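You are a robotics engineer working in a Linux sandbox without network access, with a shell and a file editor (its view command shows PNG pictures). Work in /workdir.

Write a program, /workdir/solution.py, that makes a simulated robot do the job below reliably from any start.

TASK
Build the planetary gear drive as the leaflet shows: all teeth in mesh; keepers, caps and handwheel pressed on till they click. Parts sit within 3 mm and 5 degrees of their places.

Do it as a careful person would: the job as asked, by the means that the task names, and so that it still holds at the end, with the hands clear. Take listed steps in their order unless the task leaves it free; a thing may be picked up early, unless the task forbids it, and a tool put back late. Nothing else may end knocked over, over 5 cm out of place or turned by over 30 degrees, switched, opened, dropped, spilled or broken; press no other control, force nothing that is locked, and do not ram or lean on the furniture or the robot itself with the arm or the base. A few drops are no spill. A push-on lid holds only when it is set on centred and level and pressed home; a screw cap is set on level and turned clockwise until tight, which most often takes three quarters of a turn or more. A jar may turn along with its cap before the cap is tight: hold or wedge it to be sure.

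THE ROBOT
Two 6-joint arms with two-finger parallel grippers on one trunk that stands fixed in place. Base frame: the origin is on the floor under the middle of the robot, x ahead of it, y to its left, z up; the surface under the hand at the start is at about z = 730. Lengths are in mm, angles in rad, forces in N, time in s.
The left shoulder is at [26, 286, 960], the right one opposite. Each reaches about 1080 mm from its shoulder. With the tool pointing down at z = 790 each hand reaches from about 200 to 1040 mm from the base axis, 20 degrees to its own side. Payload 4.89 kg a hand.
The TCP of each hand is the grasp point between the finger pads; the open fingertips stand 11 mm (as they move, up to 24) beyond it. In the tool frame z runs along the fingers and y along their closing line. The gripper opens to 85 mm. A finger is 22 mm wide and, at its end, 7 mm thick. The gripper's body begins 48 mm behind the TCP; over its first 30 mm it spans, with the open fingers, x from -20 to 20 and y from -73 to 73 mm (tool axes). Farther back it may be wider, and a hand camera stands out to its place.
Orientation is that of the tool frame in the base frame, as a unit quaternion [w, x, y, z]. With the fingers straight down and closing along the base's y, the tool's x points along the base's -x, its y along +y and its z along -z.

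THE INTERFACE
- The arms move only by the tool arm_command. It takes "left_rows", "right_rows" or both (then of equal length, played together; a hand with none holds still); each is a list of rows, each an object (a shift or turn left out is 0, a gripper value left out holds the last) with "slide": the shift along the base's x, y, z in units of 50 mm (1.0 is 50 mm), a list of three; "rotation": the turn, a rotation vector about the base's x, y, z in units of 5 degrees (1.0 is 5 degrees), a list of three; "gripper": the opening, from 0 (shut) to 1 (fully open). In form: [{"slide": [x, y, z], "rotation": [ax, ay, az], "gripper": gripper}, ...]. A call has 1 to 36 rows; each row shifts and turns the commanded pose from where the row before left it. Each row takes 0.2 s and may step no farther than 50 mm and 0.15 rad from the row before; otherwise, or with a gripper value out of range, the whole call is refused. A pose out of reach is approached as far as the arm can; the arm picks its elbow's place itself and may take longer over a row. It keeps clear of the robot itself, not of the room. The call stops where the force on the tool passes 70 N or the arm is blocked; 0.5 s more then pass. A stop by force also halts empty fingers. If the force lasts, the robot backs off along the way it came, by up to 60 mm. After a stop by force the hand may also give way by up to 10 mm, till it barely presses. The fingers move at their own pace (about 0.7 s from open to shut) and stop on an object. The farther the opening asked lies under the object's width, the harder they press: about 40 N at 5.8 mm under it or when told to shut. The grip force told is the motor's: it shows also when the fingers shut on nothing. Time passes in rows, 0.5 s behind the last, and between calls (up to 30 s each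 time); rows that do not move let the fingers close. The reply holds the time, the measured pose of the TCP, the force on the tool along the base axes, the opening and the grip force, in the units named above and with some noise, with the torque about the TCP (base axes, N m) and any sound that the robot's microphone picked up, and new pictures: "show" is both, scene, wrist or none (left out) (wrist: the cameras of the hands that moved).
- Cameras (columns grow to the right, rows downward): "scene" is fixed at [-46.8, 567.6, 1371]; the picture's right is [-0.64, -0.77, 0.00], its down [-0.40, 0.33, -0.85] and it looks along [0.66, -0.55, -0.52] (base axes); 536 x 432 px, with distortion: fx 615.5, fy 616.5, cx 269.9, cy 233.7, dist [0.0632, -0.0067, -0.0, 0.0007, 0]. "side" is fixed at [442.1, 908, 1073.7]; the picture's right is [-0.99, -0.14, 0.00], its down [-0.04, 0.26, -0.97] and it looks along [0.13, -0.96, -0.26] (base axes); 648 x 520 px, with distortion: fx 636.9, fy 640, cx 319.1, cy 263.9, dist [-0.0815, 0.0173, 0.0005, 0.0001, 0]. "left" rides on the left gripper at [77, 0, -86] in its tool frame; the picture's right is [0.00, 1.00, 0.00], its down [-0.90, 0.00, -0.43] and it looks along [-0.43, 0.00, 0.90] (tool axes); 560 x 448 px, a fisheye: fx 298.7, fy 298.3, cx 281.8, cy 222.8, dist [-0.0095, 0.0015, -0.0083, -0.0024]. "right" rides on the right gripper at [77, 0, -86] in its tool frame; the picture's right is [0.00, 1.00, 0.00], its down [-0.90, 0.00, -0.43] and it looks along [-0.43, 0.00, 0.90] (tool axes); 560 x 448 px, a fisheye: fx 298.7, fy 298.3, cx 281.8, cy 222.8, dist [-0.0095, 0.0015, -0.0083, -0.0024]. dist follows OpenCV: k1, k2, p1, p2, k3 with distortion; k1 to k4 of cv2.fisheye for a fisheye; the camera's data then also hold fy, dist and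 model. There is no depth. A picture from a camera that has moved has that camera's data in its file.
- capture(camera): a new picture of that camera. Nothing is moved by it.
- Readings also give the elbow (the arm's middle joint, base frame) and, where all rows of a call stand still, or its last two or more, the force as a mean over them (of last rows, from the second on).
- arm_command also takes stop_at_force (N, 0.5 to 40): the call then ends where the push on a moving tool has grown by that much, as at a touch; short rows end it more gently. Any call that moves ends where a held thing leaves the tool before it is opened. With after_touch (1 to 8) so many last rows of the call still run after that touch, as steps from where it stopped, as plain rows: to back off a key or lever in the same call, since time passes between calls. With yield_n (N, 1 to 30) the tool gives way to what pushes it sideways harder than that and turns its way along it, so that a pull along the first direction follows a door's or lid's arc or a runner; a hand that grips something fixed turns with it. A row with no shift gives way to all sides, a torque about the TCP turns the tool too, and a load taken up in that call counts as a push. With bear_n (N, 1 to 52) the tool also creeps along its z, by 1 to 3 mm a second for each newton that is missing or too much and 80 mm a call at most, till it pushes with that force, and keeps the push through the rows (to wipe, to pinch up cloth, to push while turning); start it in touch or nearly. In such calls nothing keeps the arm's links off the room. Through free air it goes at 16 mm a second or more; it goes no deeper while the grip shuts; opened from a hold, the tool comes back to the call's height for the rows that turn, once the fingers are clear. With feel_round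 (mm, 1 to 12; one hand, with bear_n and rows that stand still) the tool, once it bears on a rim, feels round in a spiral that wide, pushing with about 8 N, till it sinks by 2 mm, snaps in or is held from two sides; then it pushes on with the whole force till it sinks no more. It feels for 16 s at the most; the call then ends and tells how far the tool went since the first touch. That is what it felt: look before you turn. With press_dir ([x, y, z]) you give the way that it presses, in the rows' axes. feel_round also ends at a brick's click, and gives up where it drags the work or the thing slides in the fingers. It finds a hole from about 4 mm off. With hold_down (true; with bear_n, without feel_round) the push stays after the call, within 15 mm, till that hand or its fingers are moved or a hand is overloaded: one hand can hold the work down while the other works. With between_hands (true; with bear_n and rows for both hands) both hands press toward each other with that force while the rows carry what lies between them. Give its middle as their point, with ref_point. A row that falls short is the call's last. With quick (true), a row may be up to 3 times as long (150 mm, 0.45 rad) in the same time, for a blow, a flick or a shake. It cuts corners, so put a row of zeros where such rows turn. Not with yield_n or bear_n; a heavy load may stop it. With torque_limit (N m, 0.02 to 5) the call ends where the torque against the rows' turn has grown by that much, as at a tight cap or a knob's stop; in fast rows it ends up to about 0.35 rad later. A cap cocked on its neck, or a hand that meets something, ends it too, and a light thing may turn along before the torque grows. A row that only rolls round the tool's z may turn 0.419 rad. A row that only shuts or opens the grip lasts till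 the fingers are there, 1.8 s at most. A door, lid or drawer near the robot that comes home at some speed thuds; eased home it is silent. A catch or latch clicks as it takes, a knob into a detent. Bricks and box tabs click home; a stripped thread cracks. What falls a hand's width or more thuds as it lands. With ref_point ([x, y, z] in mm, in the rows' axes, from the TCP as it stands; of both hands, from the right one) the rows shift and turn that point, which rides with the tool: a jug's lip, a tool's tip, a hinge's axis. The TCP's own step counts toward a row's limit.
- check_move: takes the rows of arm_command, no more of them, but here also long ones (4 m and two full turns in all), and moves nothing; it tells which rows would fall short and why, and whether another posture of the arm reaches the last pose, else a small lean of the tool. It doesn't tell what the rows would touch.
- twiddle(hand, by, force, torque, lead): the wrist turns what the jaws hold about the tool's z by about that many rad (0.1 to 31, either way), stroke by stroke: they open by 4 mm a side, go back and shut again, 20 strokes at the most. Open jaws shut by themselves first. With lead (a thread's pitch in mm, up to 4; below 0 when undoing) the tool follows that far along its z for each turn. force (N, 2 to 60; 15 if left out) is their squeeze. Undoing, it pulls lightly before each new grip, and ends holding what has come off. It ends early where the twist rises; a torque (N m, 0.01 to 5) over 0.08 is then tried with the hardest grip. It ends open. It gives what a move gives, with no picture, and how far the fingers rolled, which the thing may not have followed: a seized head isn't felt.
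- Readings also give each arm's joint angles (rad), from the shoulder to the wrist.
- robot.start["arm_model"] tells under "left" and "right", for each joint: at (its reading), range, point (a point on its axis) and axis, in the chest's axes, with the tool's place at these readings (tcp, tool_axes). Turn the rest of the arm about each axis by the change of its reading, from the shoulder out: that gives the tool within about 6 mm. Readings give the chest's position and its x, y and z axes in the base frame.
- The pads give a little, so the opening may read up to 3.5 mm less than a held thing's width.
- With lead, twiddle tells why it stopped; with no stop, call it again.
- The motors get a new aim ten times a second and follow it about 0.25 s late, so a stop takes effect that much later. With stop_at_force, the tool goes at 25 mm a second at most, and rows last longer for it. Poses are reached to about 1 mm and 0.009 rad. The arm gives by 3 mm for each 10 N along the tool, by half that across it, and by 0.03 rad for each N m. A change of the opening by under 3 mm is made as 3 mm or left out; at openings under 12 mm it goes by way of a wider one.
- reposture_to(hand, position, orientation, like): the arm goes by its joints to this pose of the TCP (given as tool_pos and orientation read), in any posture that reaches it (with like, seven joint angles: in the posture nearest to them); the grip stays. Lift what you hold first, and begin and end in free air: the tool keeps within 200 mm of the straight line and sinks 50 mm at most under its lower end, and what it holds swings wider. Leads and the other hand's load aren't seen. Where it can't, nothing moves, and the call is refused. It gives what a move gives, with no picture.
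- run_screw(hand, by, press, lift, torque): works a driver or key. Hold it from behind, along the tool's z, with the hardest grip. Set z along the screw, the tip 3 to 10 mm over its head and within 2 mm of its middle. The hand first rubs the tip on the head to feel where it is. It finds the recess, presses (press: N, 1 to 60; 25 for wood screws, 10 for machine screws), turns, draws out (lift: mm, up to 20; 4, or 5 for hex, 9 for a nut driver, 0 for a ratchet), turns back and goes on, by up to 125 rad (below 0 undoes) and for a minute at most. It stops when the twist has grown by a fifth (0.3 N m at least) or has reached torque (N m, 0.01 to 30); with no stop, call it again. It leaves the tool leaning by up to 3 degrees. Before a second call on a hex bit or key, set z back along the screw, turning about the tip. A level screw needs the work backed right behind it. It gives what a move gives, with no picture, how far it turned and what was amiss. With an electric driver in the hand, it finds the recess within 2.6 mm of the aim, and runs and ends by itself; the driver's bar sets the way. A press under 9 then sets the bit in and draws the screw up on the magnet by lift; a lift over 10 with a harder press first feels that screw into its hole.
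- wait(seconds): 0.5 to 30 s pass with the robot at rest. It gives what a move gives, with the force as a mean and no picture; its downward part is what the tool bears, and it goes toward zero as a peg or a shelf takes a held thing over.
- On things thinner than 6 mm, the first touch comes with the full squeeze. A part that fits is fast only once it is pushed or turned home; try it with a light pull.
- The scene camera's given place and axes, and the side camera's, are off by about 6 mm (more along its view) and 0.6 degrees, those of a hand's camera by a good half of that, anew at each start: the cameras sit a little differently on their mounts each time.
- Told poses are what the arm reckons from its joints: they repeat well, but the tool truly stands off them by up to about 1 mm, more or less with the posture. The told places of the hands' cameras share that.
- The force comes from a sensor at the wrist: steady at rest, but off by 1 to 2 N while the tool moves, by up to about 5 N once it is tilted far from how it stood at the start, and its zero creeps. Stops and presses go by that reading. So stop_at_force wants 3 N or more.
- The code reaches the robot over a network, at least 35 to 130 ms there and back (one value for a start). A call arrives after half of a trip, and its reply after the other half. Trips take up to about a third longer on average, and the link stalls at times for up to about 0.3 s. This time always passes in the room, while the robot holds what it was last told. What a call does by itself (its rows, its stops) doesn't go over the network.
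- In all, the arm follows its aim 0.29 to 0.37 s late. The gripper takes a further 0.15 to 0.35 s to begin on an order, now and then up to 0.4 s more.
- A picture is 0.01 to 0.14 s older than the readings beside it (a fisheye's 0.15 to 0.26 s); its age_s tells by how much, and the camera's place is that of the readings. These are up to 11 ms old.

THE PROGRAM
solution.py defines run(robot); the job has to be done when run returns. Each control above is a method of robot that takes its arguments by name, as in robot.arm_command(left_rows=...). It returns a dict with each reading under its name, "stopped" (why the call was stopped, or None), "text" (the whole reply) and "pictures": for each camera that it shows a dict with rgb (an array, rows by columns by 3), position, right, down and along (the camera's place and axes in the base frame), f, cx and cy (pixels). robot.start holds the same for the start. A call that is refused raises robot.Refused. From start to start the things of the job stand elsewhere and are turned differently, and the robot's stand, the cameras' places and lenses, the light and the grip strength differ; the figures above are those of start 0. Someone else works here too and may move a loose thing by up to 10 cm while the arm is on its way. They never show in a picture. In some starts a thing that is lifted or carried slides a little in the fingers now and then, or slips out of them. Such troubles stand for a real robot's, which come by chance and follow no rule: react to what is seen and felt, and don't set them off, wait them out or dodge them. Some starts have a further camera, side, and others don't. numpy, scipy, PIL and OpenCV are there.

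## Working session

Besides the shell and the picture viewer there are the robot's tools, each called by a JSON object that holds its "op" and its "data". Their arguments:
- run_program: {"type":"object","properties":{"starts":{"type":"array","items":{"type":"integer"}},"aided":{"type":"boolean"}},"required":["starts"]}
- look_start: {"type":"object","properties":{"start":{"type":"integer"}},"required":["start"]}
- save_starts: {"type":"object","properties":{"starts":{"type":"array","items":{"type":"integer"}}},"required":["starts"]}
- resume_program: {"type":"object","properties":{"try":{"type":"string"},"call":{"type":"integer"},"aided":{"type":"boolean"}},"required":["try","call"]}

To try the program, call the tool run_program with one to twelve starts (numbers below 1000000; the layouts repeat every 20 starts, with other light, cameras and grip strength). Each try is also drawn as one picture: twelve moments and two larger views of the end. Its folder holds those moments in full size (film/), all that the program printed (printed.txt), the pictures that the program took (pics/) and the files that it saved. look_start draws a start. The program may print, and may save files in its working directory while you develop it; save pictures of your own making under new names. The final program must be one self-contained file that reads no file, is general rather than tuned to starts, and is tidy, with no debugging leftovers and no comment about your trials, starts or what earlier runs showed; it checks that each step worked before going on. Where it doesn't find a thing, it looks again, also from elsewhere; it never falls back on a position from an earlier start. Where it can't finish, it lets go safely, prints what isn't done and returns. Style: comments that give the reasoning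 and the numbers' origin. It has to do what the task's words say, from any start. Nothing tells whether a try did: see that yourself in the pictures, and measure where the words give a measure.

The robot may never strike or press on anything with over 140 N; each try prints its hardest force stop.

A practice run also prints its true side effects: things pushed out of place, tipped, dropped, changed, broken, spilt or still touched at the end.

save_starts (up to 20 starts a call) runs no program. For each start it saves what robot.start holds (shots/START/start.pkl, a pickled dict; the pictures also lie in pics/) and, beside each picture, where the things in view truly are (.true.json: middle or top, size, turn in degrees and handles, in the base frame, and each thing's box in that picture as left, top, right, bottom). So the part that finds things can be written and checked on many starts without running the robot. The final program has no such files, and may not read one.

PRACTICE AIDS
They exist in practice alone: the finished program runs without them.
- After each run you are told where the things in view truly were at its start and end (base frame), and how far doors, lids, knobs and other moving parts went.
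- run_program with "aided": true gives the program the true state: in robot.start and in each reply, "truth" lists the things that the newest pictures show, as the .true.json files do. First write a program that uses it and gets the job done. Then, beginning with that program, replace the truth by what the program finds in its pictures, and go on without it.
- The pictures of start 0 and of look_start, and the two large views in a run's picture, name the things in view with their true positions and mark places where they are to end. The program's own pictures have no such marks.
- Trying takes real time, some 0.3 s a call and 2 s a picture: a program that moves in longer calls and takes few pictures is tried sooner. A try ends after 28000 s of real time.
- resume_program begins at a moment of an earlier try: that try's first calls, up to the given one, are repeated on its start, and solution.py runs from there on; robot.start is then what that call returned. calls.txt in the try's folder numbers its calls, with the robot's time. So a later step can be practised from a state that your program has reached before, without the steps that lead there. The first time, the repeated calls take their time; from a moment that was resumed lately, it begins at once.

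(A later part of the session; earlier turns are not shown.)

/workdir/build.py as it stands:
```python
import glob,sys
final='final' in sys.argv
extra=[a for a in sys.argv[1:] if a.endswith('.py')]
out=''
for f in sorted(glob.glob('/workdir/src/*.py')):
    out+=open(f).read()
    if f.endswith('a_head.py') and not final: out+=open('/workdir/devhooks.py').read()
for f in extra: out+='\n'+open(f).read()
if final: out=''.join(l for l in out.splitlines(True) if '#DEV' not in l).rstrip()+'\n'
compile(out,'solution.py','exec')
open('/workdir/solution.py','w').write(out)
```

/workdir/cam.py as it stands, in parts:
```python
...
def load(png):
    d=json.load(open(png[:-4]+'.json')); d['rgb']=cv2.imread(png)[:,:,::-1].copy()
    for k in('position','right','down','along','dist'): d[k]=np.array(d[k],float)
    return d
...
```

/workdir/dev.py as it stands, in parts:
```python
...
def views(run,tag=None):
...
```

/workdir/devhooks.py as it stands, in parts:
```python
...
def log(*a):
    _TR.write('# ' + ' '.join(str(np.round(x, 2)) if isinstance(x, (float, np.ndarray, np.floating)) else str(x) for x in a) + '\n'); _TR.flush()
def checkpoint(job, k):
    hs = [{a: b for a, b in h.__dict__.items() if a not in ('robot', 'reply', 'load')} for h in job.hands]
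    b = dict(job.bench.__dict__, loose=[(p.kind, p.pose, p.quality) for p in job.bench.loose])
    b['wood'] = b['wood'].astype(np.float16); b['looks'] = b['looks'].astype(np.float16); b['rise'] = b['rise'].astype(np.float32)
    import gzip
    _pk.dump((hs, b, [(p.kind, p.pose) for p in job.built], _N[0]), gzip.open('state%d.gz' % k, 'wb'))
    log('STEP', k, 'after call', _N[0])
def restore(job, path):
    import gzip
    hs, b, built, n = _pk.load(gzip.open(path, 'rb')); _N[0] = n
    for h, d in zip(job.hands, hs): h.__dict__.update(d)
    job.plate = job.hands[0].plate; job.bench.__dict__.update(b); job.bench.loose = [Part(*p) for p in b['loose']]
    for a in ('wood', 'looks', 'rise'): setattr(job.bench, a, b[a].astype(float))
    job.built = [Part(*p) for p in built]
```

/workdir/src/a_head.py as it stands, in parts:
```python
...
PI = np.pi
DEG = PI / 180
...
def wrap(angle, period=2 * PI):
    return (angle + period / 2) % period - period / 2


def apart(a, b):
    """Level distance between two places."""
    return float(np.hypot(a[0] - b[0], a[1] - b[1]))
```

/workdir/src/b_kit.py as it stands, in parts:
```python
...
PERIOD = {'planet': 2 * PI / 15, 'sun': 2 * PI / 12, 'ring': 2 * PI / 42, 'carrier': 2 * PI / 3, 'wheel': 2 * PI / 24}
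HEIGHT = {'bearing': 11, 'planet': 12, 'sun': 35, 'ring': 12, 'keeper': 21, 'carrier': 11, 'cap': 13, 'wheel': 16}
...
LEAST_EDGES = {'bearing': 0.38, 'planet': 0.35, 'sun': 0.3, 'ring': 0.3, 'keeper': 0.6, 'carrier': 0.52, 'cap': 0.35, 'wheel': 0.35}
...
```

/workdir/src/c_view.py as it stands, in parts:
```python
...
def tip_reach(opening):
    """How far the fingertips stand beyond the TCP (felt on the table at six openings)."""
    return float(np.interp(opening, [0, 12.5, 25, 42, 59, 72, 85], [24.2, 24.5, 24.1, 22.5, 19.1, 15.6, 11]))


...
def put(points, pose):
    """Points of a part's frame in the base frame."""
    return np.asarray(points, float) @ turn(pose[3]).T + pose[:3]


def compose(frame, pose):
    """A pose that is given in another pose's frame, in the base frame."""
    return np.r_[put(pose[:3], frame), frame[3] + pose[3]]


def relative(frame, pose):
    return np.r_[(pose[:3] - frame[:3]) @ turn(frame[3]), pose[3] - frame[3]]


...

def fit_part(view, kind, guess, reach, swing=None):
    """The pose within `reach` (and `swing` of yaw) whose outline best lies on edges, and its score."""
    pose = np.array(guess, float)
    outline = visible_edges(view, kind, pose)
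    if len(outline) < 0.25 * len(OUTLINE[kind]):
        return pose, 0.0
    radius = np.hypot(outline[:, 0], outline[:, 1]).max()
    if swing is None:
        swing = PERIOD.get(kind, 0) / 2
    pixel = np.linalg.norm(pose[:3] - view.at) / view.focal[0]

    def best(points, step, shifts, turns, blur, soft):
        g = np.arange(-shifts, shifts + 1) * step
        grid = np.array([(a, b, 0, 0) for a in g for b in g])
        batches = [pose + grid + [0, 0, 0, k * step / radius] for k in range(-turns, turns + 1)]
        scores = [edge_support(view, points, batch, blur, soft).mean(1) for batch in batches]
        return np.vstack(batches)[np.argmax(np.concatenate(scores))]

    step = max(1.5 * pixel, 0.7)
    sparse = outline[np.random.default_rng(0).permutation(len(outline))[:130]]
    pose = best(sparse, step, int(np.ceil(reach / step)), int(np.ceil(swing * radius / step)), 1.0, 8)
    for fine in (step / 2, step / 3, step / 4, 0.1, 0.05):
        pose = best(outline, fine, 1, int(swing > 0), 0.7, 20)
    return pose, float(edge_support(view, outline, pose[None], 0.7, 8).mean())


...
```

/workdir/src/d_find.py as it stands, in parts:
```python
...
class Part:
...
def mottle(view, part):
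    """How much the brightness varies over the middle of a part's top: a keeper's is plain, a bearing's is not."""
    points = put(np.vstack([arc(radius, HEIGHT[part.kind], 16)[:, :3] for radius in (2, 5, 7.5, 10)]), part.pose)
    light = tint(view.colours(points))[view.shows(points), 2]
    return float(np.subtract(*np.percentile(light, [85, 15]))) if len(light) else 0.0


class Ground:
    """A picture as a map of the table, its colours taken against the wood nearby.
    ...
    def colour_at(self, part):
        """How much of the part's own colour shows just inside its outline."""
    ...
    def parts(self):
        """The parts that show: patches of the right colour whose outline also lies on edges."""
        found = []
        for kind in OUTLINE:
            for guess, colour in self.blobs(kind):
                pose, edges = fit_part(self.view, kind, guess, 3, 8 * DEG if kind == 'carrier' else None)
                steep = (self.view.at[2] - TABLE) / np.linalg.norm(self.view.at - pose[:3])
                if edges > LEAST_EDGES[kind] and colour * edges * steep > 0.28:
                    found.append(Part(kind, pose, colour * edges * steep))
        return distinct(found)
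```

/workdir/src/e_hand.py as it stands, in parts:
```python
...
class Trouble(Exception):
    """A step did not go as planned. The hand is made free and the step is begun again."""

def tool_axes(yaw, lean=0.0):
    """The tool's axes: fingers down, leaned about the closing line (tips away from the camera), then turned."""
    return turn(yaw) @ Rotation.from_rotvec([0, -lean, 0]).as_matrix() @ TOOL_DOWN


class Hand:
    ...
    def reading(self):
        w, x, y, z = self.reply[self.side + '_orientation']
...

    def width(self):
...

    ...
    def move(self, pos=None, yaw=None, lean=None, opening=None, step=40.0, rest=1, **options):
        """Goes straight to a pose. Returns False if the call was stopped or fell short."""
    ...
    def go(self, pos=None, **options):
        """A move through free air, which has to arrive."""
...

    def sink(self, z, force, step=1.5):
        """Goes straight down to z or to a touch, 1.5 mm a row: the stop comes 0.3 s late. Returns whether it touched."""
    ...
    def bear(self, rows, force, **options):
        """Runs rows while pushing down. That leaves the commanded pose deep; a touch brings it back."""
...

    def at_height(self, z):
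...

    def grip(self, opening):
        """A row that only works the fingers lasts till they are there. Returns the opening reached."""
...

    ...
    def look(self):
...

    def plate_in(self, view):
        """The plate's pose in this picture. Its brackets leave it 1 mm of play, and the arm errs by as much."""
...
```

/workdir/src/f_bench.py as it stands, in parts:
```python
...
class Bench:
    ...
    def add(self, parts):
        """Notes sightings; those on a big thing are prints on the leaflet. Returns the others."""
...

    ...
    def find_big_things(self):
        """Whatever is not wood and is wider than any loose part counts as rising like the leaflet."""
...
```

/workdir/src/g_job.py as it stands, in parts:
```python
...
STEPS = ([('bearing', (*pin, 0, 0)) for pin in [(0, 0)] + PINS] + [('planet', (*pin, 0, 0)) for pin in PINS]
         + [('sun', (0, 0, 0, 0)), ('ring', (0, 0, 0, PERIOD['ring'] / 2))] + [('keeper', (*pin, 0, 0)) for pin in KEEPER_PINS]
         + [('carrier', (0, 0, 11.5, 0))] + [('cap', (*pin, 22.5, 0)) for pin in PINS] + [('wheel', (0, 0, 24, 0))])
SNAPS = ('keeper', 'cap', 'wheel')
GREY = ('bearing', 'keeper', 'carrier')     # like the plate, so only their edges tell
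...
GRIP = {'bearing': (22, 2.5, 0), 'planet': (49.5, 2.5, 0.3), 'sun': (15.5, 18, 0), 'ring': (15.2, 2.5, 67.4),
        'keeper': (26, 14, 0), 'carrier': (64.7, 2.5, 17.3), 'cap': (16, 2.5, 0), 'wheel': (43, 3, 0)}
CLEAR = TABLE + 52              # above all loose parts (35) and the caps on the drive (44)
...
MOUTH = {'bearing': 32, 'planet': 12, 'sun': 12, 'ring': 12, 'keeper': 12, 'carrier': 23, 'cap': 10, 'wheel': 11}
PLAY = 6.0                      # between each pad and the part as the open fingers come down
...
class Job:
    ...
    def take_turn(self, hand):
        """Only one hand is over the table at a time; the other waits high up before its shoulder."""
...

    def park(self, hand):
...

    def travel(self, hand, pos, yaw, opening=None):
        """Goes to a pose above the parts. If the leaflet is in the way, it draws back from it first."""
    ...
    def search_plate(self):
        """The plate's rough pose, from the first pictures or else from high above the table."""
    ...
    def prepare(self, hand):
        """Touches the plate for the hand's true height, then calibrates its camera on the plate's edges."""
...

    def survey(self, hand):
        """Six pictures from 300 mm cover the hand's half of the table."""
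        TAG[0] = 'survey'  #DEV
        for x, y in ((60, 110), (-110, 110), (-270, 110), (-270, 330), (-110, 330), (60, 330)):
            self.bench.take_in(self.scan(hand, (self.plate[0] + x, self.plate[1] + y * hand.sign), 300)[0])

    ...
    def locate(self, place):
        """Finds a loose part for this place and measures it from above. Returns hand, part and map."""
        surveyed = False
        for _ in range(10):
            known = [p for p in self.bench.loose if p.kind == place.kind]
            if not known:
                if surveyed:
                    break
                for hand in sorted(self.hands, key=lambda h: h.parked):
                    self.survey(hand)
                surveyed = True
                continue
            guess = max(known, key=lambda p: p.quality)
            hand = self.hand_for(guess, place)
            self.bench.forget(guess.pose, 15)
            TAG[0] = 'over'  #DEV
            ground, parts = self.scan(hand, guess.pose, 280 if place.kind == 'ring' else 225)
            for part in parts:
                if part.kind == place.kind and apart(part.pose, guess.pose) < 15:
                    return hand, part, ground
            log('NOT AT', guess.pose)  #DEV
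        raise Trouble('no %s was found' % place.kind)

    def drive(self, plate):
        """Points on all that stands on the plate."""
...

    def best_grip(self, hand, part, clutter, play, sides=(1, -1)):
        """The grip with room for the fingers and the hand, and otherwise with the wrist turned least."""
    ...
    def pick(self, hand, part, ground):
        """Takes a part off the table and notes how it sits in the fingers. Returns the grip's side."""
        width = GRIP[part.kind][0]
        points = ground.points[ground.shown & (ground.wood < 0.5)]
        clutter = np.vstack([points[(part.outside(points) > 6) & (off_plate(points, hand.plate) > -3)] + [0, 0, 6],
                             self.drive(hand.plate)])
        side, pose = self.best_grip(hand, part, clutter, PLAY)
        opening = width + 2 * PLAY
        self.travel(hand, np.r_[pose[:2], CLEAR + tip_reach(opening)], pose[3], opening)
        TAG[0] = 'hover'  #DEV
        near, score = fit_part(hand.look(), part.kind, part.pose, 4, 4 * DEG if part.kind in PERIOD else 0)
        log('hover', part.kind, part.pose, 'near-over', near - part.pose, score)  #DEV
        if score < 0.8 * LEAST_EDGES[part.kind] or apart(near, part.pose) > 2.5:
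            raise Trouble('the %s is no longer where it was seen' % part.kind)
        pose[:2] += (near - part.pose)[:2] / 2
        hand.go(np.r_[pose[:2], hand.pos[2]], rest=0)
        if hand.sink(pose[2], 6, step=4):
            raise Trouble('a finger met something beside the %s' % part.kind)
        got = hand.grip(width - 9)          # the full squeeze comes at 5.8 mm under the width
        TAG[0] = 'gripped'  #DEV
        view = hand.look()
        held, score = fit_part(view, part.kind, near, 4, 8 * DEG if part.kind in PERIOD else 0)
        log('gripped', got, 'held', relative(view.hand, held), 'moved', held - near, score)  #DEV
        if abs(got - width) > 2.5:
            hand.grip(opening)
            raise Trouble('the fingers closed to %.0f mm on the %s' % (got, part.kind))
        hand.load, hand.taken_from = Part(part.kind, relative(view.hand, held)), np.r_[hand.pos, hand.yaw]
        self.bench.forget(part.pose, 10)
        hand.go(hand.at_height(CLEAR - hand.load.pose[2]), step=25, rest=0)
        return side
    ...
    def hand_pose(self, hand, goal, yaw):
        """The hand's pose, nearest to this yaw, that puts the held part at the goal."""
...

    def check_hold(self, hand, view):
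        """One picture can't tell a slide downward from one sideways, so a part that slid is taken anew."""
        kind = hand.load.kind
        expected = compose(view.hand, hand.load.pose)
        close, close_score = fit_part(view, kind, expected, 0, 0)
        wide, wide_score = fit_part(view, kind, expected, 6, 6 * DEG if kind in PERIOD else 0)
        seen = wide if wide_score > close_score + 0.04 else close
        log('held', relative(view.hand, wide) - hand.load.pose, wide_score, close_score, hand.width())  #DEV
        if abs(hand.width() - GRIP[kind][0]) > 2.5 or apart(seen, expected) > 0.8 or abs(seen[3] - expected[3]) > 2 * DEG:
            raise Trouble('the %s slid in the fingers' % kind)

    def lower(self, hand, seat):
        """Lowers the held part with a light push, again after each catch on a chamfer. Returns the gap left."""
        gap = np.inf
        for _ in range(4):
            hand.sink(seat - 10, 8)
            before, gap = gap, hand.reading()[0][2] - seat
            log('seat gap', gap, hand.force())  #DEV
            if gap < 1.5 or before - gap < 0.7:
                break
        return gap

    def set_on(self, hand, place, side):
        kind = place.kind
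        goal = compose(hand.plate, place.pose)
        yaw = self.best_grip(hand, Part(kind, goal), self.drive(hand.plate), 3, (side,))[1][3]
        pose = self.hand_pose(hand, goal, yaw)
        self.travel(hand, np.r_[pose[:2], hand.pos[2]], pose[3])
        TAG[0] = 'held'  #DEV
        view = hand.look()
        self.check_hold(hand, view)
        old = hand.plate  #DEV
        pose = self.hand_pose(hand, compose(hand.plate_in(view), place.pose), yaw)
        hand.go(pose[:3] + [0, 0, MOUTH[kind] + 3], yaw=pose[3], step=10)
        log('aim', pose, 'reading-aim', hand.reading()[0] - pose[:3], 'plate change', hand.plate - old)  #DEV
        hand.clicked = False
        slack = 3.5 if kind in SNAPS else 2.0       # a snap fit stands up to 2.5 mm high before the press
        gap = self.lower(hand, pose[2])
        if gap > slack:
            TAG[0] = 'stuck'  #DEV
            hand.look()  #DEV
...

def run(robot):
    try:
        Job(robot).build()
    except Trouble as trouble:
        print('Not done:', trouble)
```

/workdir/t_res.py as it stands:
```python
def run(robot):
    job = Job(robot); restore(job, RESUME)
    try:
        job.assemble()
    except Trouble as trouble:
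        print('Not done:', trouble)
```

```bash
cd /workdir && python3 - <<'EOF'
s=open('src/d_find.py').read()
s=s.replace('''                if edges > LEAST_EDGES[kind] and colour * edges * steep > 0.28:
                    found.append(Part(kind, pose, colour * edges * steep))
''','''                part = Part(kind, pose, colour * edges * steep)
                mistaken = kind == ('keeper' if mottle(self.view, part) > 0.3 else 'bearing')
                if edges > LEAST_EDGES[kind] and part.quality > 0.28 and not mistaken:
                    found.append(part)
''')
s=s.replace("pose, edges = fit_part(self.view, kind, guess, 3, 8 * DEG if kind == 'carrier' else None)","pose, edges = fit_part(self.view, kind, guess, 3)")
open('src/d_find.py','w').write(s)

s=open('src/c_view.py').read()
s=s.replace('''def fit_part(view, kind, guess, reach, swing=None):
    """The pose within `reach` (and `swing` of yaw) whose outline best lies on edges, and its score."""''','''def fit_part(view, kind, guess, reach):
    """The pose within `reach` (and half a tooth of yaw) whose outline best lies on edges, and its score."""''')
s=s.replace('''    if swing is None:
        swing = PERIOD.get(kind, 0) / 2
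''','''    swing = min(PERIOD.get(kind, 0) / 2, 15 * DEG) if reach else 0
''')
open('src/c_view.py','w').write(s)

s=open('src/g_job.py').read()
s=s.replace("fit_part(hand.look(), part.kind, part.pose, 4, 4 * DEG if part.kind in PERIOD else 0)","fit_part(hand.look(), part.kind, part.pose, 4)")
s=s.replace("fit_part(view, part.kind, near, 4, 8 * DEG if part.kind in PERIOD else 0)","fit_part(view, part.kind, near, 4)")
a=s.index("    def check_hold"); 
s=s[:a]+'''    def check_hold(self, hand, view):
        """One picture can't tell a slide downward from one sideways, so a part that slid is taken anew."""
        kind = hand.load.kind
        expected = compose(view.hand, hand.load.pose)
        close, close_score = fit_part(view, kind, expected, 0)
        wide, wide_score = fit_part(view, kind, expected, 6)
        seen = wide if wide_score > close_score + 0.04 else close
        turned = abs(wrap(seen[3] - expected[3], PERIOD.get(kind, PI)))
        log('held', relative(view.hand, wide) - hand.load.pose, wide_score, close_score, hand.width())  #DEV
        if abs(hand.width() - GRIP[kind][0]) > 2.5 or apart(seen, expected) > 0.8 or turned > 2 * DEG:
            raise Trouble('the %s slid in the fingers' % kind)

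    def lower(self, hand, seat):
        """Lowers the held part with a light push, and a firmer one after a catch on a chamfer. Returns the gap left."""
        gap = np.inf
        for force in (8, 14, 14, 14):
            hand.sink(seat - 10, force)
            before, gap = gap, hand.reading()[0][2] - seat
            log('seat gap', gap, hand.force())  #DEV
            if gap < 1.5 or before - gap < 0.7 or hand.clicked:
                break
        return gap

    def set_on(self, hand, place, side):
        kind = place.kind
        goal = compose(hand.plate, place.pose)
        yaw = self.best_grip(hand, Part(kind, goal), self.drive(hand.plate), 3, (side,))[1][3]
        pose = self.hand_pose(hand, goal, yaw)
        self.travel(hand, np.r_[pose[:2], hand.pos[2]], pose[3])
        TAG[0] = 'held'  #DEV
        view = hand.look()
        self.check_hold(hand, view)
        pose = self.hand_pose(hand, compose(hand.plate_in(view), place.pose), yaw)
        hand.go(pose[:3] + [0, 0, MOUTH[kind] + 3], yaw=pose[3], step=10)
        log('aim', pose, 'reading-aim', hand.reading()[0] - pose[:3], 'plate change', hand.plate_in(view) - hand.plate)  #DEV
        slack = 3.5 if kind in SNAPS else 2.5       # a snap fit stands up to 2.5 mm high before the press
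        gap = self.lower(hand, pose[2])
        if gap > slack and not hand.clicked:
            TAG[0] = 'stuck'  #DEV
            hand.look()  #DEV
            hand.bear([{'slide': [0, 0, 0]}] * 5, 12, feel_round=2.5)
            gap = self.lower(hand, pose[2])
        log('seated', kind, hand.reading()[0] - pose[:3])  #DEV
        if gap > slack and not hand.clicked:
            raise Trouble('the %s stuck %.0f mm above its seat' % (kind, gap))
        if kind in SNAPS and not hand.clicked:
            hand.sink(pose[2] - 10, 20)             # a weak grip holds about this much
            log('pressed', kind, hand.reading()[0] - pose[:3], hand.clicked)  #DEV
        self.let_go(hand, 3)

    def let_go(self, hand, play):
        hand.grip(min(hand.width() + 2 * play, 85))
        hand.load = None
        hand.go(hand.at_height(CLEAR + 8 + tip_reach(hand.width())), step=25)

    def press(self, hand, place):
        """Presses a snap fit home with the shut fingertips."""
        top = put(place.pose[:3] + [0, 0, HEIGHT[place.kind] + tip_reach(0)], hand.plate)
        above = np.r_[top[:2], CLEAR + 8 + tip_reach(0)]
        self.travel(hand, above, hand.yaw, 0)
        hand.sink(top[2] - 20, 38)                  # push fits take up to 30 N
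        log('fingertips', hand.reading()[0] - top, hand.clicked)  #DEV
        hand.go(above, step=25)
        if not hand.clicked:
            raise Trouble('the %s did not click' % place.kind)

    def sits(self, hand, place):
        """Whether a slanted picture shows the part at its place. One that stands high would seem shifted in it."""
        view = hand.look()
        goal = compose(hand.plate_in(view), place.pose)
        seen, edges = fit_part(view, place.kind, goal, 4)
        colour = Ground(view, hand.plate).colour_at(Part(place.kind, seen))
        log('after', place.kind, relative(goal, seen), edges, colour)  #DEV
        return apart(seen, goal) < 2.5 and edges > 0.7 * LEAST_EDGES[place.kind] and (colour > 0.3 or place.kind in GREY)

    def sits_after_all(self, hand, place):
        """A second look, with open fingers: a part that slipped just over its pin may have dropped home."""
        self.take_turn(hand)
        self.travel(hand, put(place.pose[:3] * [1, 1, 0] + [0, 0, 90], hand.plate), 0.0, 85)
        return self.sits(hand, place)

    # -- the steps

    def make_free(self, hand):
        """After a trouble the hand rises, and what it still holds goes back where it came from."""
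        if hand.load and hand.width() < GRIP[hand.load.kind][0] - 6:
            self.bench.add([Part(hand.load.kind, compose(np.r_[hand.pos, hand.yaw], hand.load.pose), 1.0)])
            hand.load = None
        lowest = hand.load.pose[2] - 5 if hand.load else -tip_reach(hand.width())
        if hand.pos[2] + lowest < CLEAR:
            hand.move(hand.at_height(CLEAR - lowest), lean=0.0, step=15)
        if hand.load:
            back = hand.taken_from
            self.travel(hand, np.r_[back[:2], hand.pos[2]], back[3])
            if not hand.sink(back[2] + 12, 6, step=4):
                hand.sink(back[2] - 6, 4)
            self.bench.add([Part(hand.load.kind, compose(back, hand.load.pose), 1.0)])
            self.let_go(hand, PLAY)

    def fit(self, place):
        """One step of the leaflet, begun again after each trouble."""
        hand = None
        for other in self.hands:
            other.clicked = False
        for _ in range(8):
            try:
                if hand:
                    self.make_free(hand)
                if not (hand and self.sits_after_all(hand, place)):
                    hand, part, ground = self.locate(place)
                    self.set_on(hand, place, self.pick(hand, part, ground))
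                    TAG[0] = 'after'  #DEV
                    if not self.sits(hand, place) and not hand.clicked:
                        raise Trouble('the %s is not seen at its place' % place.kind)
                if place.kind in SNAPS and not hand.clicked:
                    self.press(hand, place)
                self.built.append(place)
                return
            except Trouble as trouble:
                print('Step %d: %s.' % (len(self.built) + 1, str(trouble)[:150]))
                log('TROUBLE', trouble)  #DEV
                TAG[0] = 'trouble'  #DEV
                [h.look() for h in self.hands if not h.parked]  #DEV
        raise GiveUp('the %s could not be fitted' % place.kind)

    def build(self):
        self.plate = self.search_plate()
        for hand in self.hands:
            self.prepare(hand)
            self.survey(hand)
        self.bench.find_big_things()
        log('loose', len(self.bench.loose), [(p.kind, p.pose[:2].round().tolist()) for p in self.bench.loose])  #DEV
        self.assemble()

    def assemble(self):
        for kind, pose in STEPS[len(self.built):]:
            checkpoint(self, len(self.built))  #DEV
            self.fit(Part(kind, pose))

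    def leave(self):
        """Puts down what is still held and takes both hands clear of the work."""
        for hand in self.hands:
            try:
                self.make_free(hand)
                if not hand.parked:
                    self.park(hand)
            except Trouble as trouble:
                print('While leaving: %s.' % trouble)


def run(robot):
    job = Job(robot)
    try:
        job.build()
    except (Trouble, GiveUp) as reason:
        print('Stopped: %s. Not fitted: %s.' % (reason, ', '.join(kind for kind, _ in STEPS[len(job.built):])))
    else:
        print('The drive is built.')
    job.leave()
'''
s=s.replace('''        surveyed = False
        for _ in range(10):
            known = [p for p in self.bench.loose if p.kind == place.kind]
            if not known:
                if surveyed:
                    break
                for hand in sorted(self.hands, key=lambda h: h.parked):
                    self.survey(hand)
                surveyed = True
                continue
''','''        views = [(0, 300), (45, 260)]       # further surveys: shift and height
        for _ in range(20):
            known = [p for p in self.bench.loose if p.kind == place.kind]
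            if not known:
                if not views:
                    break
                self.bench.loose = []
                shift, height = views.pop(0)
                for hand in sorted(self.hands, key=lambda h: h.parked):
                    self.survey(hand, shift, height)
                continue
''').replace("raise Trouble('no %s was found' % place.kind)","raise GiveUp('no %s was found' % place.kind)")
s=s.replace('''    def survey(self, hand):''','''    def survey(self, hand, shift=0, height=300):''')
s=s.replace("(self.plate[0] + x, self.plate[1] + y * hand.sign), 300)","(self.plate[0] + x + shift, self.plate[1] + (y + shift) * hand.sign), height)")
open('src/g_job.py','w').write(s)

s=open('src/e_hand.py').read()
s=s.replace('''def tool_axes(''','''class GiveUp(Exception):
    """Trying again would not help."""


def tool_axes(''',1)
open('src/e_hand.py','w').write(s)
open('t_res.py','w').write('''def run(robot):
    job = Job(robot); restore(job, RESUME)
    try:
        job.assemble()
    except (Trouble, GiveUp) as trouble:
        print('Not done:', trouble)
    job.leave()
''')
EOF
python3 build.py && grep -n "fit_part(" src/*.py | cut -c1-150; df -h /workdir | tail -1; du -sh runs
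```

```text
src/c_view.py:125:def fit_part(view, kind, guess, reach):
src/d_find.py:136:                pose, edges = fit_part(self.view, kind, guess, 3)
src/g_job.py:213:        near, score = fit_part(hand.look(), part.kind, part.pose, 4)
src/g_job.py:224:        held, score = fit_part(view, part.kind, near, 4)
src/g_job.py:247:        close, close_score = fit_part(view, kind, expected, 0)
src/g_job.py:248:        wide, wide_score = fit_part(view, kind, expected, 6)
src/g_job.py:313:        seen, edges = fit_part(view, place.kind, goal, 4)
/dev/vda        252G  2.6G   79G   4% /
1.1G	runs
```

{"op": "run_program", "data": {"starts": [3,5,6,7,9,11]}}

```text
start 3: the program ran to its end; ended at 853 s after 467 calls; force stops 0; side effects: none; picture: runs/012_start3/film.png
truly, at the start (base frame, mm): ball bearing middle [614.0, 175.0, 735.0], turned -1.0 degrees; ball bearing middle [656.0, -128.0, 735.0], turned -48.0 degrees; ball bearing middle [492.0, -117.0, 735.0], turned 101.0 degrees; ball bearing middle [450.0, -180.0, 735.0], turned -157.0 degrees; planet gear middle [451.0, -36.0, 736.0], turned -47.0 degrees; planet gear middle [504.0, 246.0, 736.0], turned 107.0 degrees; planet gear middle [591.0, 284.0, 736.0], turned 126.0 degrees; sun gear middle [387.0, 89.0, 747.0], turned 99.0 degrees; ring gear middle [732.0, 251.0, 736.0], turned -94.0 degrees; planet carrier middle [787.0, -83.0, 735.0], turned -180.0 degrees; pin cap middle [550.0, -196.0, 736.0], turned 50.0 degrees; pin cap middle [727.0, -229.0, 736.0], turned -17.0 degrees; pin cap middle [706.0, -273.0, 736.0], turned 7.0 degrees; ribbed handwheel middle [801.0, -212.0, 738.0], turned -86.0 degrees; ring keeper middle [452.0, 53.0, 740.0], turned -110.0 degrees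; ring keeper middle [639.0, -211.0, 740.0], turned 21.0 degrees
truly, at the end (base frame, mm): ball bearing middle [744.0, -181.0, 743.0], turned -7.0 degrees; ball bearing middle [769.0, -213.0, 743.0], turned -47.0 degrees; ball bearing middle [809.0, -207.0, 743.0], turned 109.0 degrees; ball bearing middle [754.0, -250.0, 743.0], turned -140.0 degrees; planet gear middle [754.0, -250.0, 744.0], turned -14.0 degrees; planet gear middle [809.0, -207.0, 744.0], turned 105.0 degrees; planet gear middle [744.0, -181.0, 744.0], turned 106.0 degrees; sun gear middle [770.0, -212.0, 755.0], turned 96.0 degrees; ring gear middle [769.0, -213.0, 744.0], turned -60.0 degrees; planet carrier middle [766.0, -222.0, 754.0], turned 158.0 degrees; pin cap middle [754.0, -250.0, 767.0], turned 58.0 degrees; pin cap middle [810.0, -207.0, 767.0], turned -9.0 degrees; pin cap middle [745.0, -181.0, 767.0], turned 15.0 degrees; ribbed handwheel middle [770.0, -212.0, 770.0], turned -90.0 degrees; ring keeper middle [758.0, -130.0, 749.0], turned -102.0 degrees; ring keeper middle [781.0, -295.0, 749.0], turned 29.0 degrees
Step 1: the bearing slid in the fingers.
Step 16: the right hand was stopped: None.
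Step 16: the right hand was stopped: None.
Step 16: the right hand was stopped: None.
Step 16: the right arm did not arrive: out of reach.
Step 16: the right arm did not arrive: out of reach.
Stopped: no wheel was found. Not fitted: wheel.

start 5: the program ran to its end; ended at 665 s after 351 calls; force stops 0; side effects: none; picture: runs/012_start5/film.png
truly, at the start (base frame, mm): ball bearing middle [442.0, 50.0, 735.0], turned -158.0 degrees; ball bearing middle [546.0, -361.0, 735.0], turned -44.0 degrees; ball bearing middle [430.0, -425.0, 735.0], turned 77.0 degrees; ball bearing middle [569.0, -199.0, 735.0], turned 95.0 degrees; planet gear middle [432.0, 208.0, 736.0], turned -14.0 degrees; planet gear middle [557.0, 316.0, 736.0], turned 60.0 degrees; planet gear middle [501.0, -93.0, 736.0], turned -172.0 degrees; sun gear middle [798.0, 102.0, 747.0], turned -131.0 degrees; ring gear middle [724.0, 256.0, 736.0], turned 43.0 degrees; planet carrier middle [778.0, -287.0, 735.0], turned -97.0 degrees; pin cap middle [427.0, -115.0, 736.0], turned 37.0 degrees; pin cap middle [613.0, -205.0, 736.0], turned -72.0 degrees; pin cap middle [670.0, -247.0, 736.0], turned 13.0 degrees; ribbed handwheel middle [570.0, -292.0, 738.0], turned -143.0 degrees; ring keeper middle [812.0, -168.0, 740.0], turned 144.0 degrees; ring keeper middle [755.0, -183.0, 740.0], turned 159.0 degrees
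truly, at the end (base frame, mm): ball bearing middle [666.0, -40.0, 743.0], turned -157.0 degrees; ball bearing middle [626.0, -40.0, 743.0], turned -44.0 degrees; ball bearing middle [605.0, -75.0, 743.0], turned 88.0 degrees; ball bearing middle [606.0, -5.0, 743.0], turned 84.0 degrees; planet gear middle [606.0, -6.0, 744.0], turned -48.0 degrees; planet gear middle [666.0, -40.0, 744.0], turned 47.0 degrees; planet gear middle [606.0, -76.0, 744.0], turned -142.0 degrees; sun gear middle [626.0, -40.0, 755.0], turned -120.0 degrees; ring gear middle [627.0, -41.0, 744.0], turned 69.0 degrees; planet carrier middle [636.0, -40.0, 754.0], turned -90.0 degrees; pin cap middle [666.0, -40.0, 767.0], turned 37.0 degrees; pin cap middle [605.0, -5.0, 767.0], turned -72.0 degrees; pin cap middle [605.0, -75.0, 767.0], turned 13.0 degrees; ribbed handwheel middle [626.0, -40.0, 770.0], turned -136.0 degrees; ring keeper middle [626.0, -123.0, 749.0], turned 143.0 degrees; ring keeper middle [625.0, 43.0, 749.0], turned 159.0 degrees
Step 8: the sun is no longer where it was seen.
The drive is built.

start 6: the program ran to its end; ended at 1022 s after 534 calls; force stops 0; side effects: none; picture: runs/012_start6/film.png
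truly, at the start (base frame, mm): ball bearing middle [465.0, -126.0, 735.0], turned 116.0 degrees; ball bearing middle [577.0, -356.0, 735.0], turned -91.0 degrees; ball bearing middle [778.0, -314.0, 735.0], turned 62.0 degrees; ball bearing middle [595.0, -272.0, 735.0], turned 23.0 degrees; planet gear middle [733.0, 353.0, 736.0], turned 67.0 degrees; planet gear middle [649.0, 392.0, 736.0], turned -107.0 degrees; planet gear middle [551.0, 223.0, 736.0], turned -103.0 degrees; sun gear middle [462.0, -64.0, 747.0], turned 145.0 degrees; ring gear middle [766.0, 225.0, 736.0], turned -90.0 degrees; planet carrier middle [691.0, -312.0, 735.0], turned 20.0 degrees; pin cap middle [434.0, 22.0, 736.0], turned 132.0 degrees; pin cap middle [784.0, 16.0, 736.0], turned 124.0 degrees; pin cap middle [735.0, -149.0, 736.0], turned 156.0 degrees; ribbed handwheel middle [625.0, -433.0, 738.0], turned 48.0 degrees; ring keeper middle [492.0, 15.0, 740.0], turned 25.0 degrees; ring keeper middle [762.0, 117.0, 740.0], turned -87.0 degrees
truly, at the end (base frame, mm): ball bearing middle [624.0, -164.0, 747.0], turned 118.0 degrees; ball bearing middle [600.0, -131.0, 748.0], turned -95.0 degrees; ball bearing middle [608.0, -201.0, 746.0], turned 79.0 degrees; ball bearing middle [664.0, -160.0, 747.0], turned 28.0 degrees; planet gear middle [665.0, -159.0, 748.0], turned 77.0 degrees; planet gear middle [608.0, -201.0, 746.0], turned -89.0 degrees; planet gear middle [600.0, -131.0, 749.0], turned -115.0 degrees; sun gear middle [624.0, -164.0, 759.0], turned 156.0 degrees; ring gear middle [625.0, -164.0, 748.0], turned -105.0 degrees; planet carrier middle [618.0, -156.0, 759.0], turned 36.0 degrees; pin cap middle [664.0, -160.0, 771.0], turned 138.0 degrees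; pin cap middle [607.0, -202.0, 769.0], turned 130.0 degrees; pin cap middle [600.0, -132.0, 772.0], turned 162.0 degrees; ribbed handwheel middle [624.0, -165.0, 774.0], turned 33.0 degrees; ring keeper middle [633.0, -247.0, 749.0], turned 32.0 degrees; ring keeper middle [615.0, -82.0, 755.0], turned -81.0 degrees
Step 16: the right hand was stopped: None.
Step 16: the right arm did not arrive: stopped in row 10 (right hand): the held thing left the tool; the commanded pose is now the measured one.
Step 16: the right hand was stopped: None.
Step 16: the right hand was stopped: None.
Step 16: the right hand was stopped: None.
Step 16: the right hand was stopped: None.
Step 16: the right hand was stopped: None.
Stopped: no wheel was found. Not fitted: wheel.

start 7: the program ran to its end; ended at 909 s after 482 calls; force stops 0; side effects: none; picture: runs/012_start7/film.png
truly, at the start (base frame, mm): ball bearing middle [367.0, -313.0, 735.0], turned -48.0 degrees; ball bearing middle [687.0, 30.0, 735.0], turned -93.0 degrees; ball bearing middle [413.0, -212.0, 735.0], turned 13.0 degrees; ball bearing middle [608.0, -370.0, 735.0], turned -163.0 degrees; planet gear middle [527.0, 286.0, 736.0], turned -7.0 degrees; planet gear middle [354.0, 254.0, 736.0], turned 161.0 degrees; planet gear middle [362.0, 105.0, 736.0], turned 132.0 degrees; sun gear middle [377.0, 351.0, 747.0], turned -5.0 degrees; ring gear middle [673.0, 277.0, 736.0], turned 32.0 degrees; planet carrier middle [666.0, -195.0, 735.0], turned -47.0 degrees; pin cap middle [328.0, -240.0, 736.0], turned 82.0 degrees; pin cap middle [556.0, -245.0, 736.0], turned -119.0 degrees; pin cap middle [542.0, -132.0, 736.0], turned -155.0 degrees; ribbed handwheel middle [481.0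, -245.0, 738.0], turned -141.0 degrees; ring keeper middle [744.0, 66.0, 740.0], turned 56.0 degrees; ring keeper middle [484.0, -174.0, 740.0], turned -46.0 degrees
truly, at the end (base frame, mm): ball bearing middle [519.0, -248.0, 743.0], turned -57.0 degrees; ball bearing middle [453.0, -274.0, 743.0], turned -92.0 degrees; ball bearing middle [478.0, -242.0, 743.0], turned 3.0 degrees; ball bearing middle [463.0, -205.0, 743.0], turned -180.0 degrees; planet gear middle [519.0, -248.0, 744.0], turned -10.0 degrees; planet gear middle [453.0, -274.0, 744.0], turned -177.0 degrees; planet gear middle [463.0, -204.0, 744.0], turned 87.0 degrees; sun gear middle [478.0, -242.0, 755.0], turned -7.0 degrees; ring gear middle [478.0, -242.0, 744.0], turned 52.0 degrees; planet carrier middle [489.0, -243.0, 754.0], turned -98.0 degrees; pin cap middle [454.0, -274.0, 767.0], turned 74.0 degrees; pin cap middle [464.0, -204.0, 767.0], turned -125.0 degrees; pin cap middle [519.0, -248.0, 767.0], turned -163.0 degrees; ribbed handwheel middle [478.0, -242.0, 770.0], turned -146.0 degrees; ring keeper middle [467.0, -324.0, 749.0], turned 48.0 degrees; ring keeper middle [491.0, -160.0, 749.0], turned -54.0 degrees
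Step 6: the planet slid in the fingers.
Step 14: the cap slid in the fingers.
Step 16: the right hand was stopped: None.
Step 16: the right hand was stopped: None.
Step 16: the right hand was stopped: None.
Stopped: no wheel was found. Not fitted: wheel.

start 9: the program ran to its end; ended at 879 s after 445 calls; force stops 0; side effects: none; picture: runs/012_start9/film.png
truly, at the start (base frame, mm): ball bearing middle [770.0, -17.0, 735.0], turned -91.0 degrees; ball bearing middle [475.0, 36.0, 735.0], turned 33.0 degrees; ball bearing middle [623.0, -365.0, 735.0], turned 91.0 degrees; ball bearing middle [460.0, -320.0, 735.0], turned 165.0 degrees; planet gear middle [784.0, 54.0, 736.0], turned -160.0 degrees; planet gear middle [477.0, 211.0, 736.0], turned 31.0 degrees; planet gear middle [544.0, 368.0, 736.0], turned -15.0 degrees; sun gear middle [482.0, 96.0, 747.0], turned -113.0 degrees; ring gear middle [746.0, 222.0, 736.0], turned -92.0 degrees; planet carrier middle [770.0, -139.0, 735.0], turned -89.0 degrees; pin cap middle [518.0, -207.0, 736.0], turned -58.0 degrees; pin cap middle [691.0, -260.0, 736.0], turned -18.0 degrees; pin cap middle [470.0, -281.0, 736.0], turned 14.0 degrees; ribbed handwheel middle [593.0, -212.0, 738.0], turned -54.0 degrees; ring keeper middle [820.0, -57.0, 740.0], turned 117.0 degrees; ring keeper middle [771.0, -244.0, 740.0], turned -172.0 degrees
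truly, at the end (base frame, mm): ball bearing middle [567.0, -242.0, 743.0], turned -88.0 degrees; ball bearing middle [632.0, -215.0, 743.0], turned 26.0 degrees; ball bearing middle [577.0, -172.0, 743.0], turned 75.0 degrees; ball bearing middle [592.0, -210.0, 743.0], turned 144.0 degrees; planet gear middle [633.0, -215.0, 744.0], turned -174.0 degrees; planet gear middle [568.0, -242.0, 744.0], turned 44.0 degrees; planet gear middle [577.0, -172.0, 744.0], turned -54.0 degrees; sun gear middle [592.0, -209.0, 755.0], turned -130.0 degrees; ring gear middle [592.0, -210.0, 744.0], turned -127.0 degrees; planet carrier middle [602.0, -211.0, 754.0], turned -97.0 degrees; pin cap middle [567.0, -242.0, 767.0], turned -66.0 degrees; pin cap middle [576.0, -172.0, 767.0], turned -26.0 degrees; pin cap middle [632.0, -215.0, 767.0], turned 6.0 degrees; ribbed handwheel middle [592.0, -209.0, 770.0], turned -56.0 degrees; ring keeper middle [603.0, -127.0, 749.0], turned 111.0 degrees; ring keeper middle [581.0, -292.0, 749.0], turned -179.0 degrees
Step 13: the cap slid in the fingers.
Step 16: the right hand was stopped: None.
Step 16: the right hand was stopped: None.
Stopped: no wheel was found. Not fitted: wheel.

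start 11: the program ran to its end; ended at 856 s after 464 calls; force stops 0; side effects: none; picture: runs/012_start11/film.png
truly, at the start (base frame, mm): ball bearing middle [813.0, -283.0, 735.0], turned -147.0 degrees; ball bearing middle [741.0, -212.0, 735.0], turned -21.0 degrees; ball bearing middle [698.0, -134.0, 735.0], turned 90.0 degrees; ball bearing middle [495.0, -115.0, 735.0], turned -60.0 degrees; planet gear middle [638.0, 336.0, 736.0], turned 119.0 degrees; planet gear middle [630.0, 221.0, 736.0], turned 135.0 degrees; planet gear middle [393.0, 141.0, 736.0], turned 142.0 degrees; sun gear middle [801.0, 45.0, 747.0], turned -141.0 degrees; ring gear middle [776.0, 306.0, 736.0], turned 0.0 degrees; planet carrier middle [778.0, -129.0, 735.0], turned 9.0 degrees; pin cap middle [563.0, -234.0, 736.0], turned -106.0 degrees; pin cap middle [520.0, 0.0, 736.0], turned -83.0 degrees; pin cap middle [747.0, -385.0, 736.0], turned 48.0 degrees; ribbed handwheel middle [726.0, -311.0, 738.0], turned -93.0 degrees; ring keeper middle [609.0, -154.0, 740.0], turned 37.0 degrees; ring keeper middle [427.0, -394.0, 740.0], turned -85.0 degrees
truly, at the end (base frame, mm): ball bearing middle [607.0, -25.0, 746.0], turned -137.0 degrees; ball bearing middle [607.0, 45.0, 746.0], turned -38.0 degrees; ball bearing middle [667.0, 10.0, 748.0], turned 145.0 degrees; ball bearing middle [627.0, 10.0, 747.0], turned -57.0 degrees; planet gear middle [606.0, -24.0, 746.0], turned 126.0 degrees; planet gear middle [607.0, 45.0, 746.0], turned 105.0 degrees; planet gear middle [667.0, 10.0, 749.0], turned 127.0 degrees; sun gear middle [626.0, 10.0, 759.0], turned -130.0 degrees; ring gear middle [626.0, 10.0, 747.0], turned -32.0 degrees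; planet carrier middle [621.0, 18.0, 757.0], turned 30.0 degrees; pin cap middle [666.0, 10.0, 771.0], turned -107.0 degrees; pin cap middle [638.0, 43.0, 749.0], turned 32.0 degrees; pin cap middle [606.0, 45.0, 769.0], turned 48.0 degrees; ribbed handwheel middle [726.0, -311.0, 738.0], turned -93.0 degrees; ring keeper middle [627.0, 93.0, 752.0], turned 37.0 degrees; ring keeper middle [626.0, -73.0, 752.0], turned -85.0 degrees
Step 8: the sun is no longer where it was seen.
Step 13: the left hand was stopped: None.
Step 13: the left arm did not arrive: stopped in row 4 (left hand): the held thing left the tool; the commanded pose is now the measured one.
Step 13: the left arm did not arrive: out of reach.
Step 15: a finger met something beside the cap.
Step 15: a finger met something beside the cap.
Step 15: the cap is no longer where it was seen.
Step 15: the cap is no longer where it was seen.
Step 15: the cap is no longer where it was seen.
Step 15: the cap is no longer where it was seen.
Step 15: the cap is no longer where it was seen.
Step 15: a finger met something beside the cap.
Stopped: the cap could not be fitted. Not fitted: cap, wheel.
```

```bash
cd /workdir && sed -n '/STEP 15 /,$p' runs/012_start7/trace.txt | cut -c1-330 | sed -n '14,45p'; echo; sed -n '/STEP 12 /,$p' runs/012_start11/trace.txt | cut -c1-330 | sed -n '18,40p'
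```

```text
   view 115
# gripped 43.9 held [  0.03   0.33 -24.05  -0.01] moved [ 0.23  0.95  0.   -0.01] 0.55
361 t667 r n3  pos[ 480.5  -244.    806.84] yaw-4 F[-0.2, -0.8, -1.0] M[0.1, -0.02, 0.02] w43.9 g23 
# grip wheel 1 [574.98  10.27 787.3    0.  ] merit 1.48
362 t669 r n8  pos[574.7   10.2  806.44] yaw-4 F[-0.5, -0.8, 0.1] M[0.1, -0.07, 0.01] w43.9 g23 
363 t670 r n1  pos[574.8    9.9  806.54] yaw1 F[-0.4, -0.5, 0.2] M[0.06, -0.07, 0.03] w43.9 g23 
   view 116
# held [0.05 0.05 0.   0.01] 0.51 0.5 43.9
364 t672 r n2  pos[574.7    9.9  800.14] yaw1 F[0.0, -1.4, 0.3] M[0.19, 0.0, 0.03] w43.9 g23 
# aim [575.51  10.03 786.12   0.01] reading-aim [-0.81 -0.13 14.02] plate change [0.56 0.08 0.07 0.  ]
365 t674 r n18 {'stop_at_force': 8} pos[575.9   10.2  795.74] yaw1 F[-0.5, -0.5, -0.3] M[0.06, -0.07, 0.01] w43.9 g24 stopped in row 8 (right hand): the force on the tool changed by as much as was asked; the commanded pose now lies on the row's line, as far along as the tool got
# seat gap 9.62 [-0.5 -0.5 -0.3]
366 t677 r n15 {'stop_at_force': 14} pos[575.5   10.4  788.54] yaw1 F[0.3, -1.1, 1.1] M[0.18, 0.03, 0.03] w43.9 g24 stopped in row 12 (right hand): the force on the tool changed by as much as was asked; the commanded pose now lies on the row's line, as far along as the tool got
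# seat gap 2.42 [ 0.3 -1.1  1.1]
367 t679 r n10 {'stop_at_force': 14} pos[575.6   10.5  788.44] yaw1 F[0.0, -0.8, 1.6] M[0.14, -0.01, 0.02] w43.9 g23 stopped in row 7 (right hand): the force on the tool changed by as much as was asked; the commanded pose now lies on the row's line, as far along as the tool got
# seat gap 2.32 [ 0.  -0.8  1.6]
# seated wheel [0.09 0.47 2.32]
368 t681 r n10 {'stop_at_force': 20} pos[576.1   10.6  783.64] yaw1 F[-0.7, -2.0, 18.5] M[0.06, 0.07, 0.03] w43.9 g24 
# TROUBLE the right hand was stopped: None
369 t682 r n1  pos[576.1   10.6  783.64] yaw1 F[-0.9, -1.9, 18.5] M[0.02, 0.08, 0.03] w43.9 g23 
   view 117
370 t684 r n3  pos[575.     9.9  803.04] yaw1 F[-0.3, -0.7, -0.7] M[0.09, -0.05, 0.0] w43.9 g24 
371 t686 r n8  pos[ 481.1  -244.5   802.84] yaw0 F[0.2, 0.0, -1.2] M[-0.01, 0.03, 0.02] w43.9 g24 
372 t689 r n10 {'stop_at_force': 6} pos[ 481.   -244.3   766.14] yaw-4 F[0.1, -0.9, 0.0] M[0.12, 0.02, 0.03] w43.9 g23 
373 t692 r n13 {'stop_at_force': 4} pos[ 480.9  -244.3   752.14] yaw-4 F[-0.1, -0.8, 0.7] M[0.14, -0.05, 0.02] w43.9 g23 stopped in row 12 (right hand): the force on the tool changed by as much as was asked; the commanded pose now lies on the row's line, as far along as the tool got
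374 t693 r n1  pos[ 480.9  -244.2   752.14] yaw-4 F[0.0, -1.0, 0.2] M[0.15, 0.0, 0.03] w56.2 g0 
375 t694 r n4  pos[ 480.8  -244.2   809.84] yaw-4 F[-0.5, -0.8, -0.2] M[0.12, -0.07, 0.0] w56.2 g0 
376 t697 r n8  pos[575.7   11.   828.24] yaw-4 F[0.2, -1.0, -0.6] M[0.13, 0.03, 0.02] w85.3 g0 
377 t698 r n1  pos[575.7   10.7  828.24] yaw0 F[0.1, -0.8, -0.2] M[0.1, 0.03, 0.02] w85.3 g0 
   view 118
# after wheel [ 4.8  -2.62  0.   -0.07] 0.18 0.02
378 t700 r n8  pos[ 557.6  -243.4   868.94] yaw0 F[-0.5, 0.3, 0.0] M[-0.03, -0.06, 0.01] w85.3 g0 

# grip cap 1 [665.41   9.94 787.39  -0.  ] merit 4.13
289 t539 l n5  pos[665.6    9.9  807.57] yaw0 F[0.2, 0.9, 0.7] M[-0.11, 0.03, 0.01] w16.0 g20 
290 t540 l n1  pos[665.5    9.8  807.77] yaw-0 F[0.2, 0.7, 0.6] M[-0.1, 0.03, 0.01] w16.0 g20 
   view 95
# held [0.13 0.   0.   0.  ] 0.5 0.5 16.0
291 t541 l n2  pos[666.4   10.3  799.77] yaw-0 F[0.2, 0.5, 0.4] M[-0.06, 0.03, 0.01] w16.0 g20 
# aim [665.76   9.85 786.81  -0.  ] reading-aim [ 0.64  0.45 12.96] plate change [ 0.61  0.09 -0.22 -0.  ]
292 t544 l n17 {'stop_at_force': 8} pos[666.     9.9  787.57] yaw-0 F[0.2, 0.8, 1.6] M[-0.1, 0.0, 0.0] w16.0 g20 stopped in row 13 (left hand): the force on the tool changed by as much as was asked; the commanded pose now lies on the row's line, as far along as the tool got
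# seat gap 0.76 [0.2 0.8 1.6]
# seated cap [0.24 0.05 0.76]
293 t547 l n9 {'stop_at_force': 20} pos[666.3   10.   785.17] yaw-0 F[-3.3, 3.1, 17.6] M[-0.01, 0.13, -0.02] w16.0 g20 heard: snap
# TROUBLE the left hand was stopped: None
294 t548 l n1  pos[666.3   10.   785.07] yaw-1 F[-3.2, 3.0, 17.3] M[-0.01, 0.13, -0.02] w16.0 g20 
   view 96
295 t549 l n3  pos[665.6    9.3  803.67] yaw-1 F[0.2, 0.6, -4.0] M[-0.07, -0.02, -0.03] w16.0 g20 
296 t550 l n5  pos[572.4    4.3  815.07] yaw-1 F[-2.5, -1.4, -4.8] M[0.14, -0.16, -0.04] w2.4 g0 heard: pop | stopped in row 4 (left hand): the held thing left the tool; the commanded pose is now the measured one
# TROUBLE the left arm did not arrive: stopped in row 4 (left hand): the held thing left the tool; the commanded pose is now the measured one
297 t551 l n1  pos[605.2    7.8  834.37] yaw-0 F[0.3, 0.8, 1.0] M[-0.1, 0.06, -0.01] w6.7 g0 
   view 97
298 t553 l n4  pos[697.9   14.1  846.97] yaw-0 F[0.0, 1.0, 0.5] M[-0.13, 0.0, -0.01] w85.1 g0 
# TROUBLE the left arm did not arrive: out of reach
299 t554 l n1  pos[697.8   14.   846.97] yaw0 F[0.3, 1.1, 0.5] M[-0.14, 0.04, -0.01] w85.1 g0 
   view 98
```

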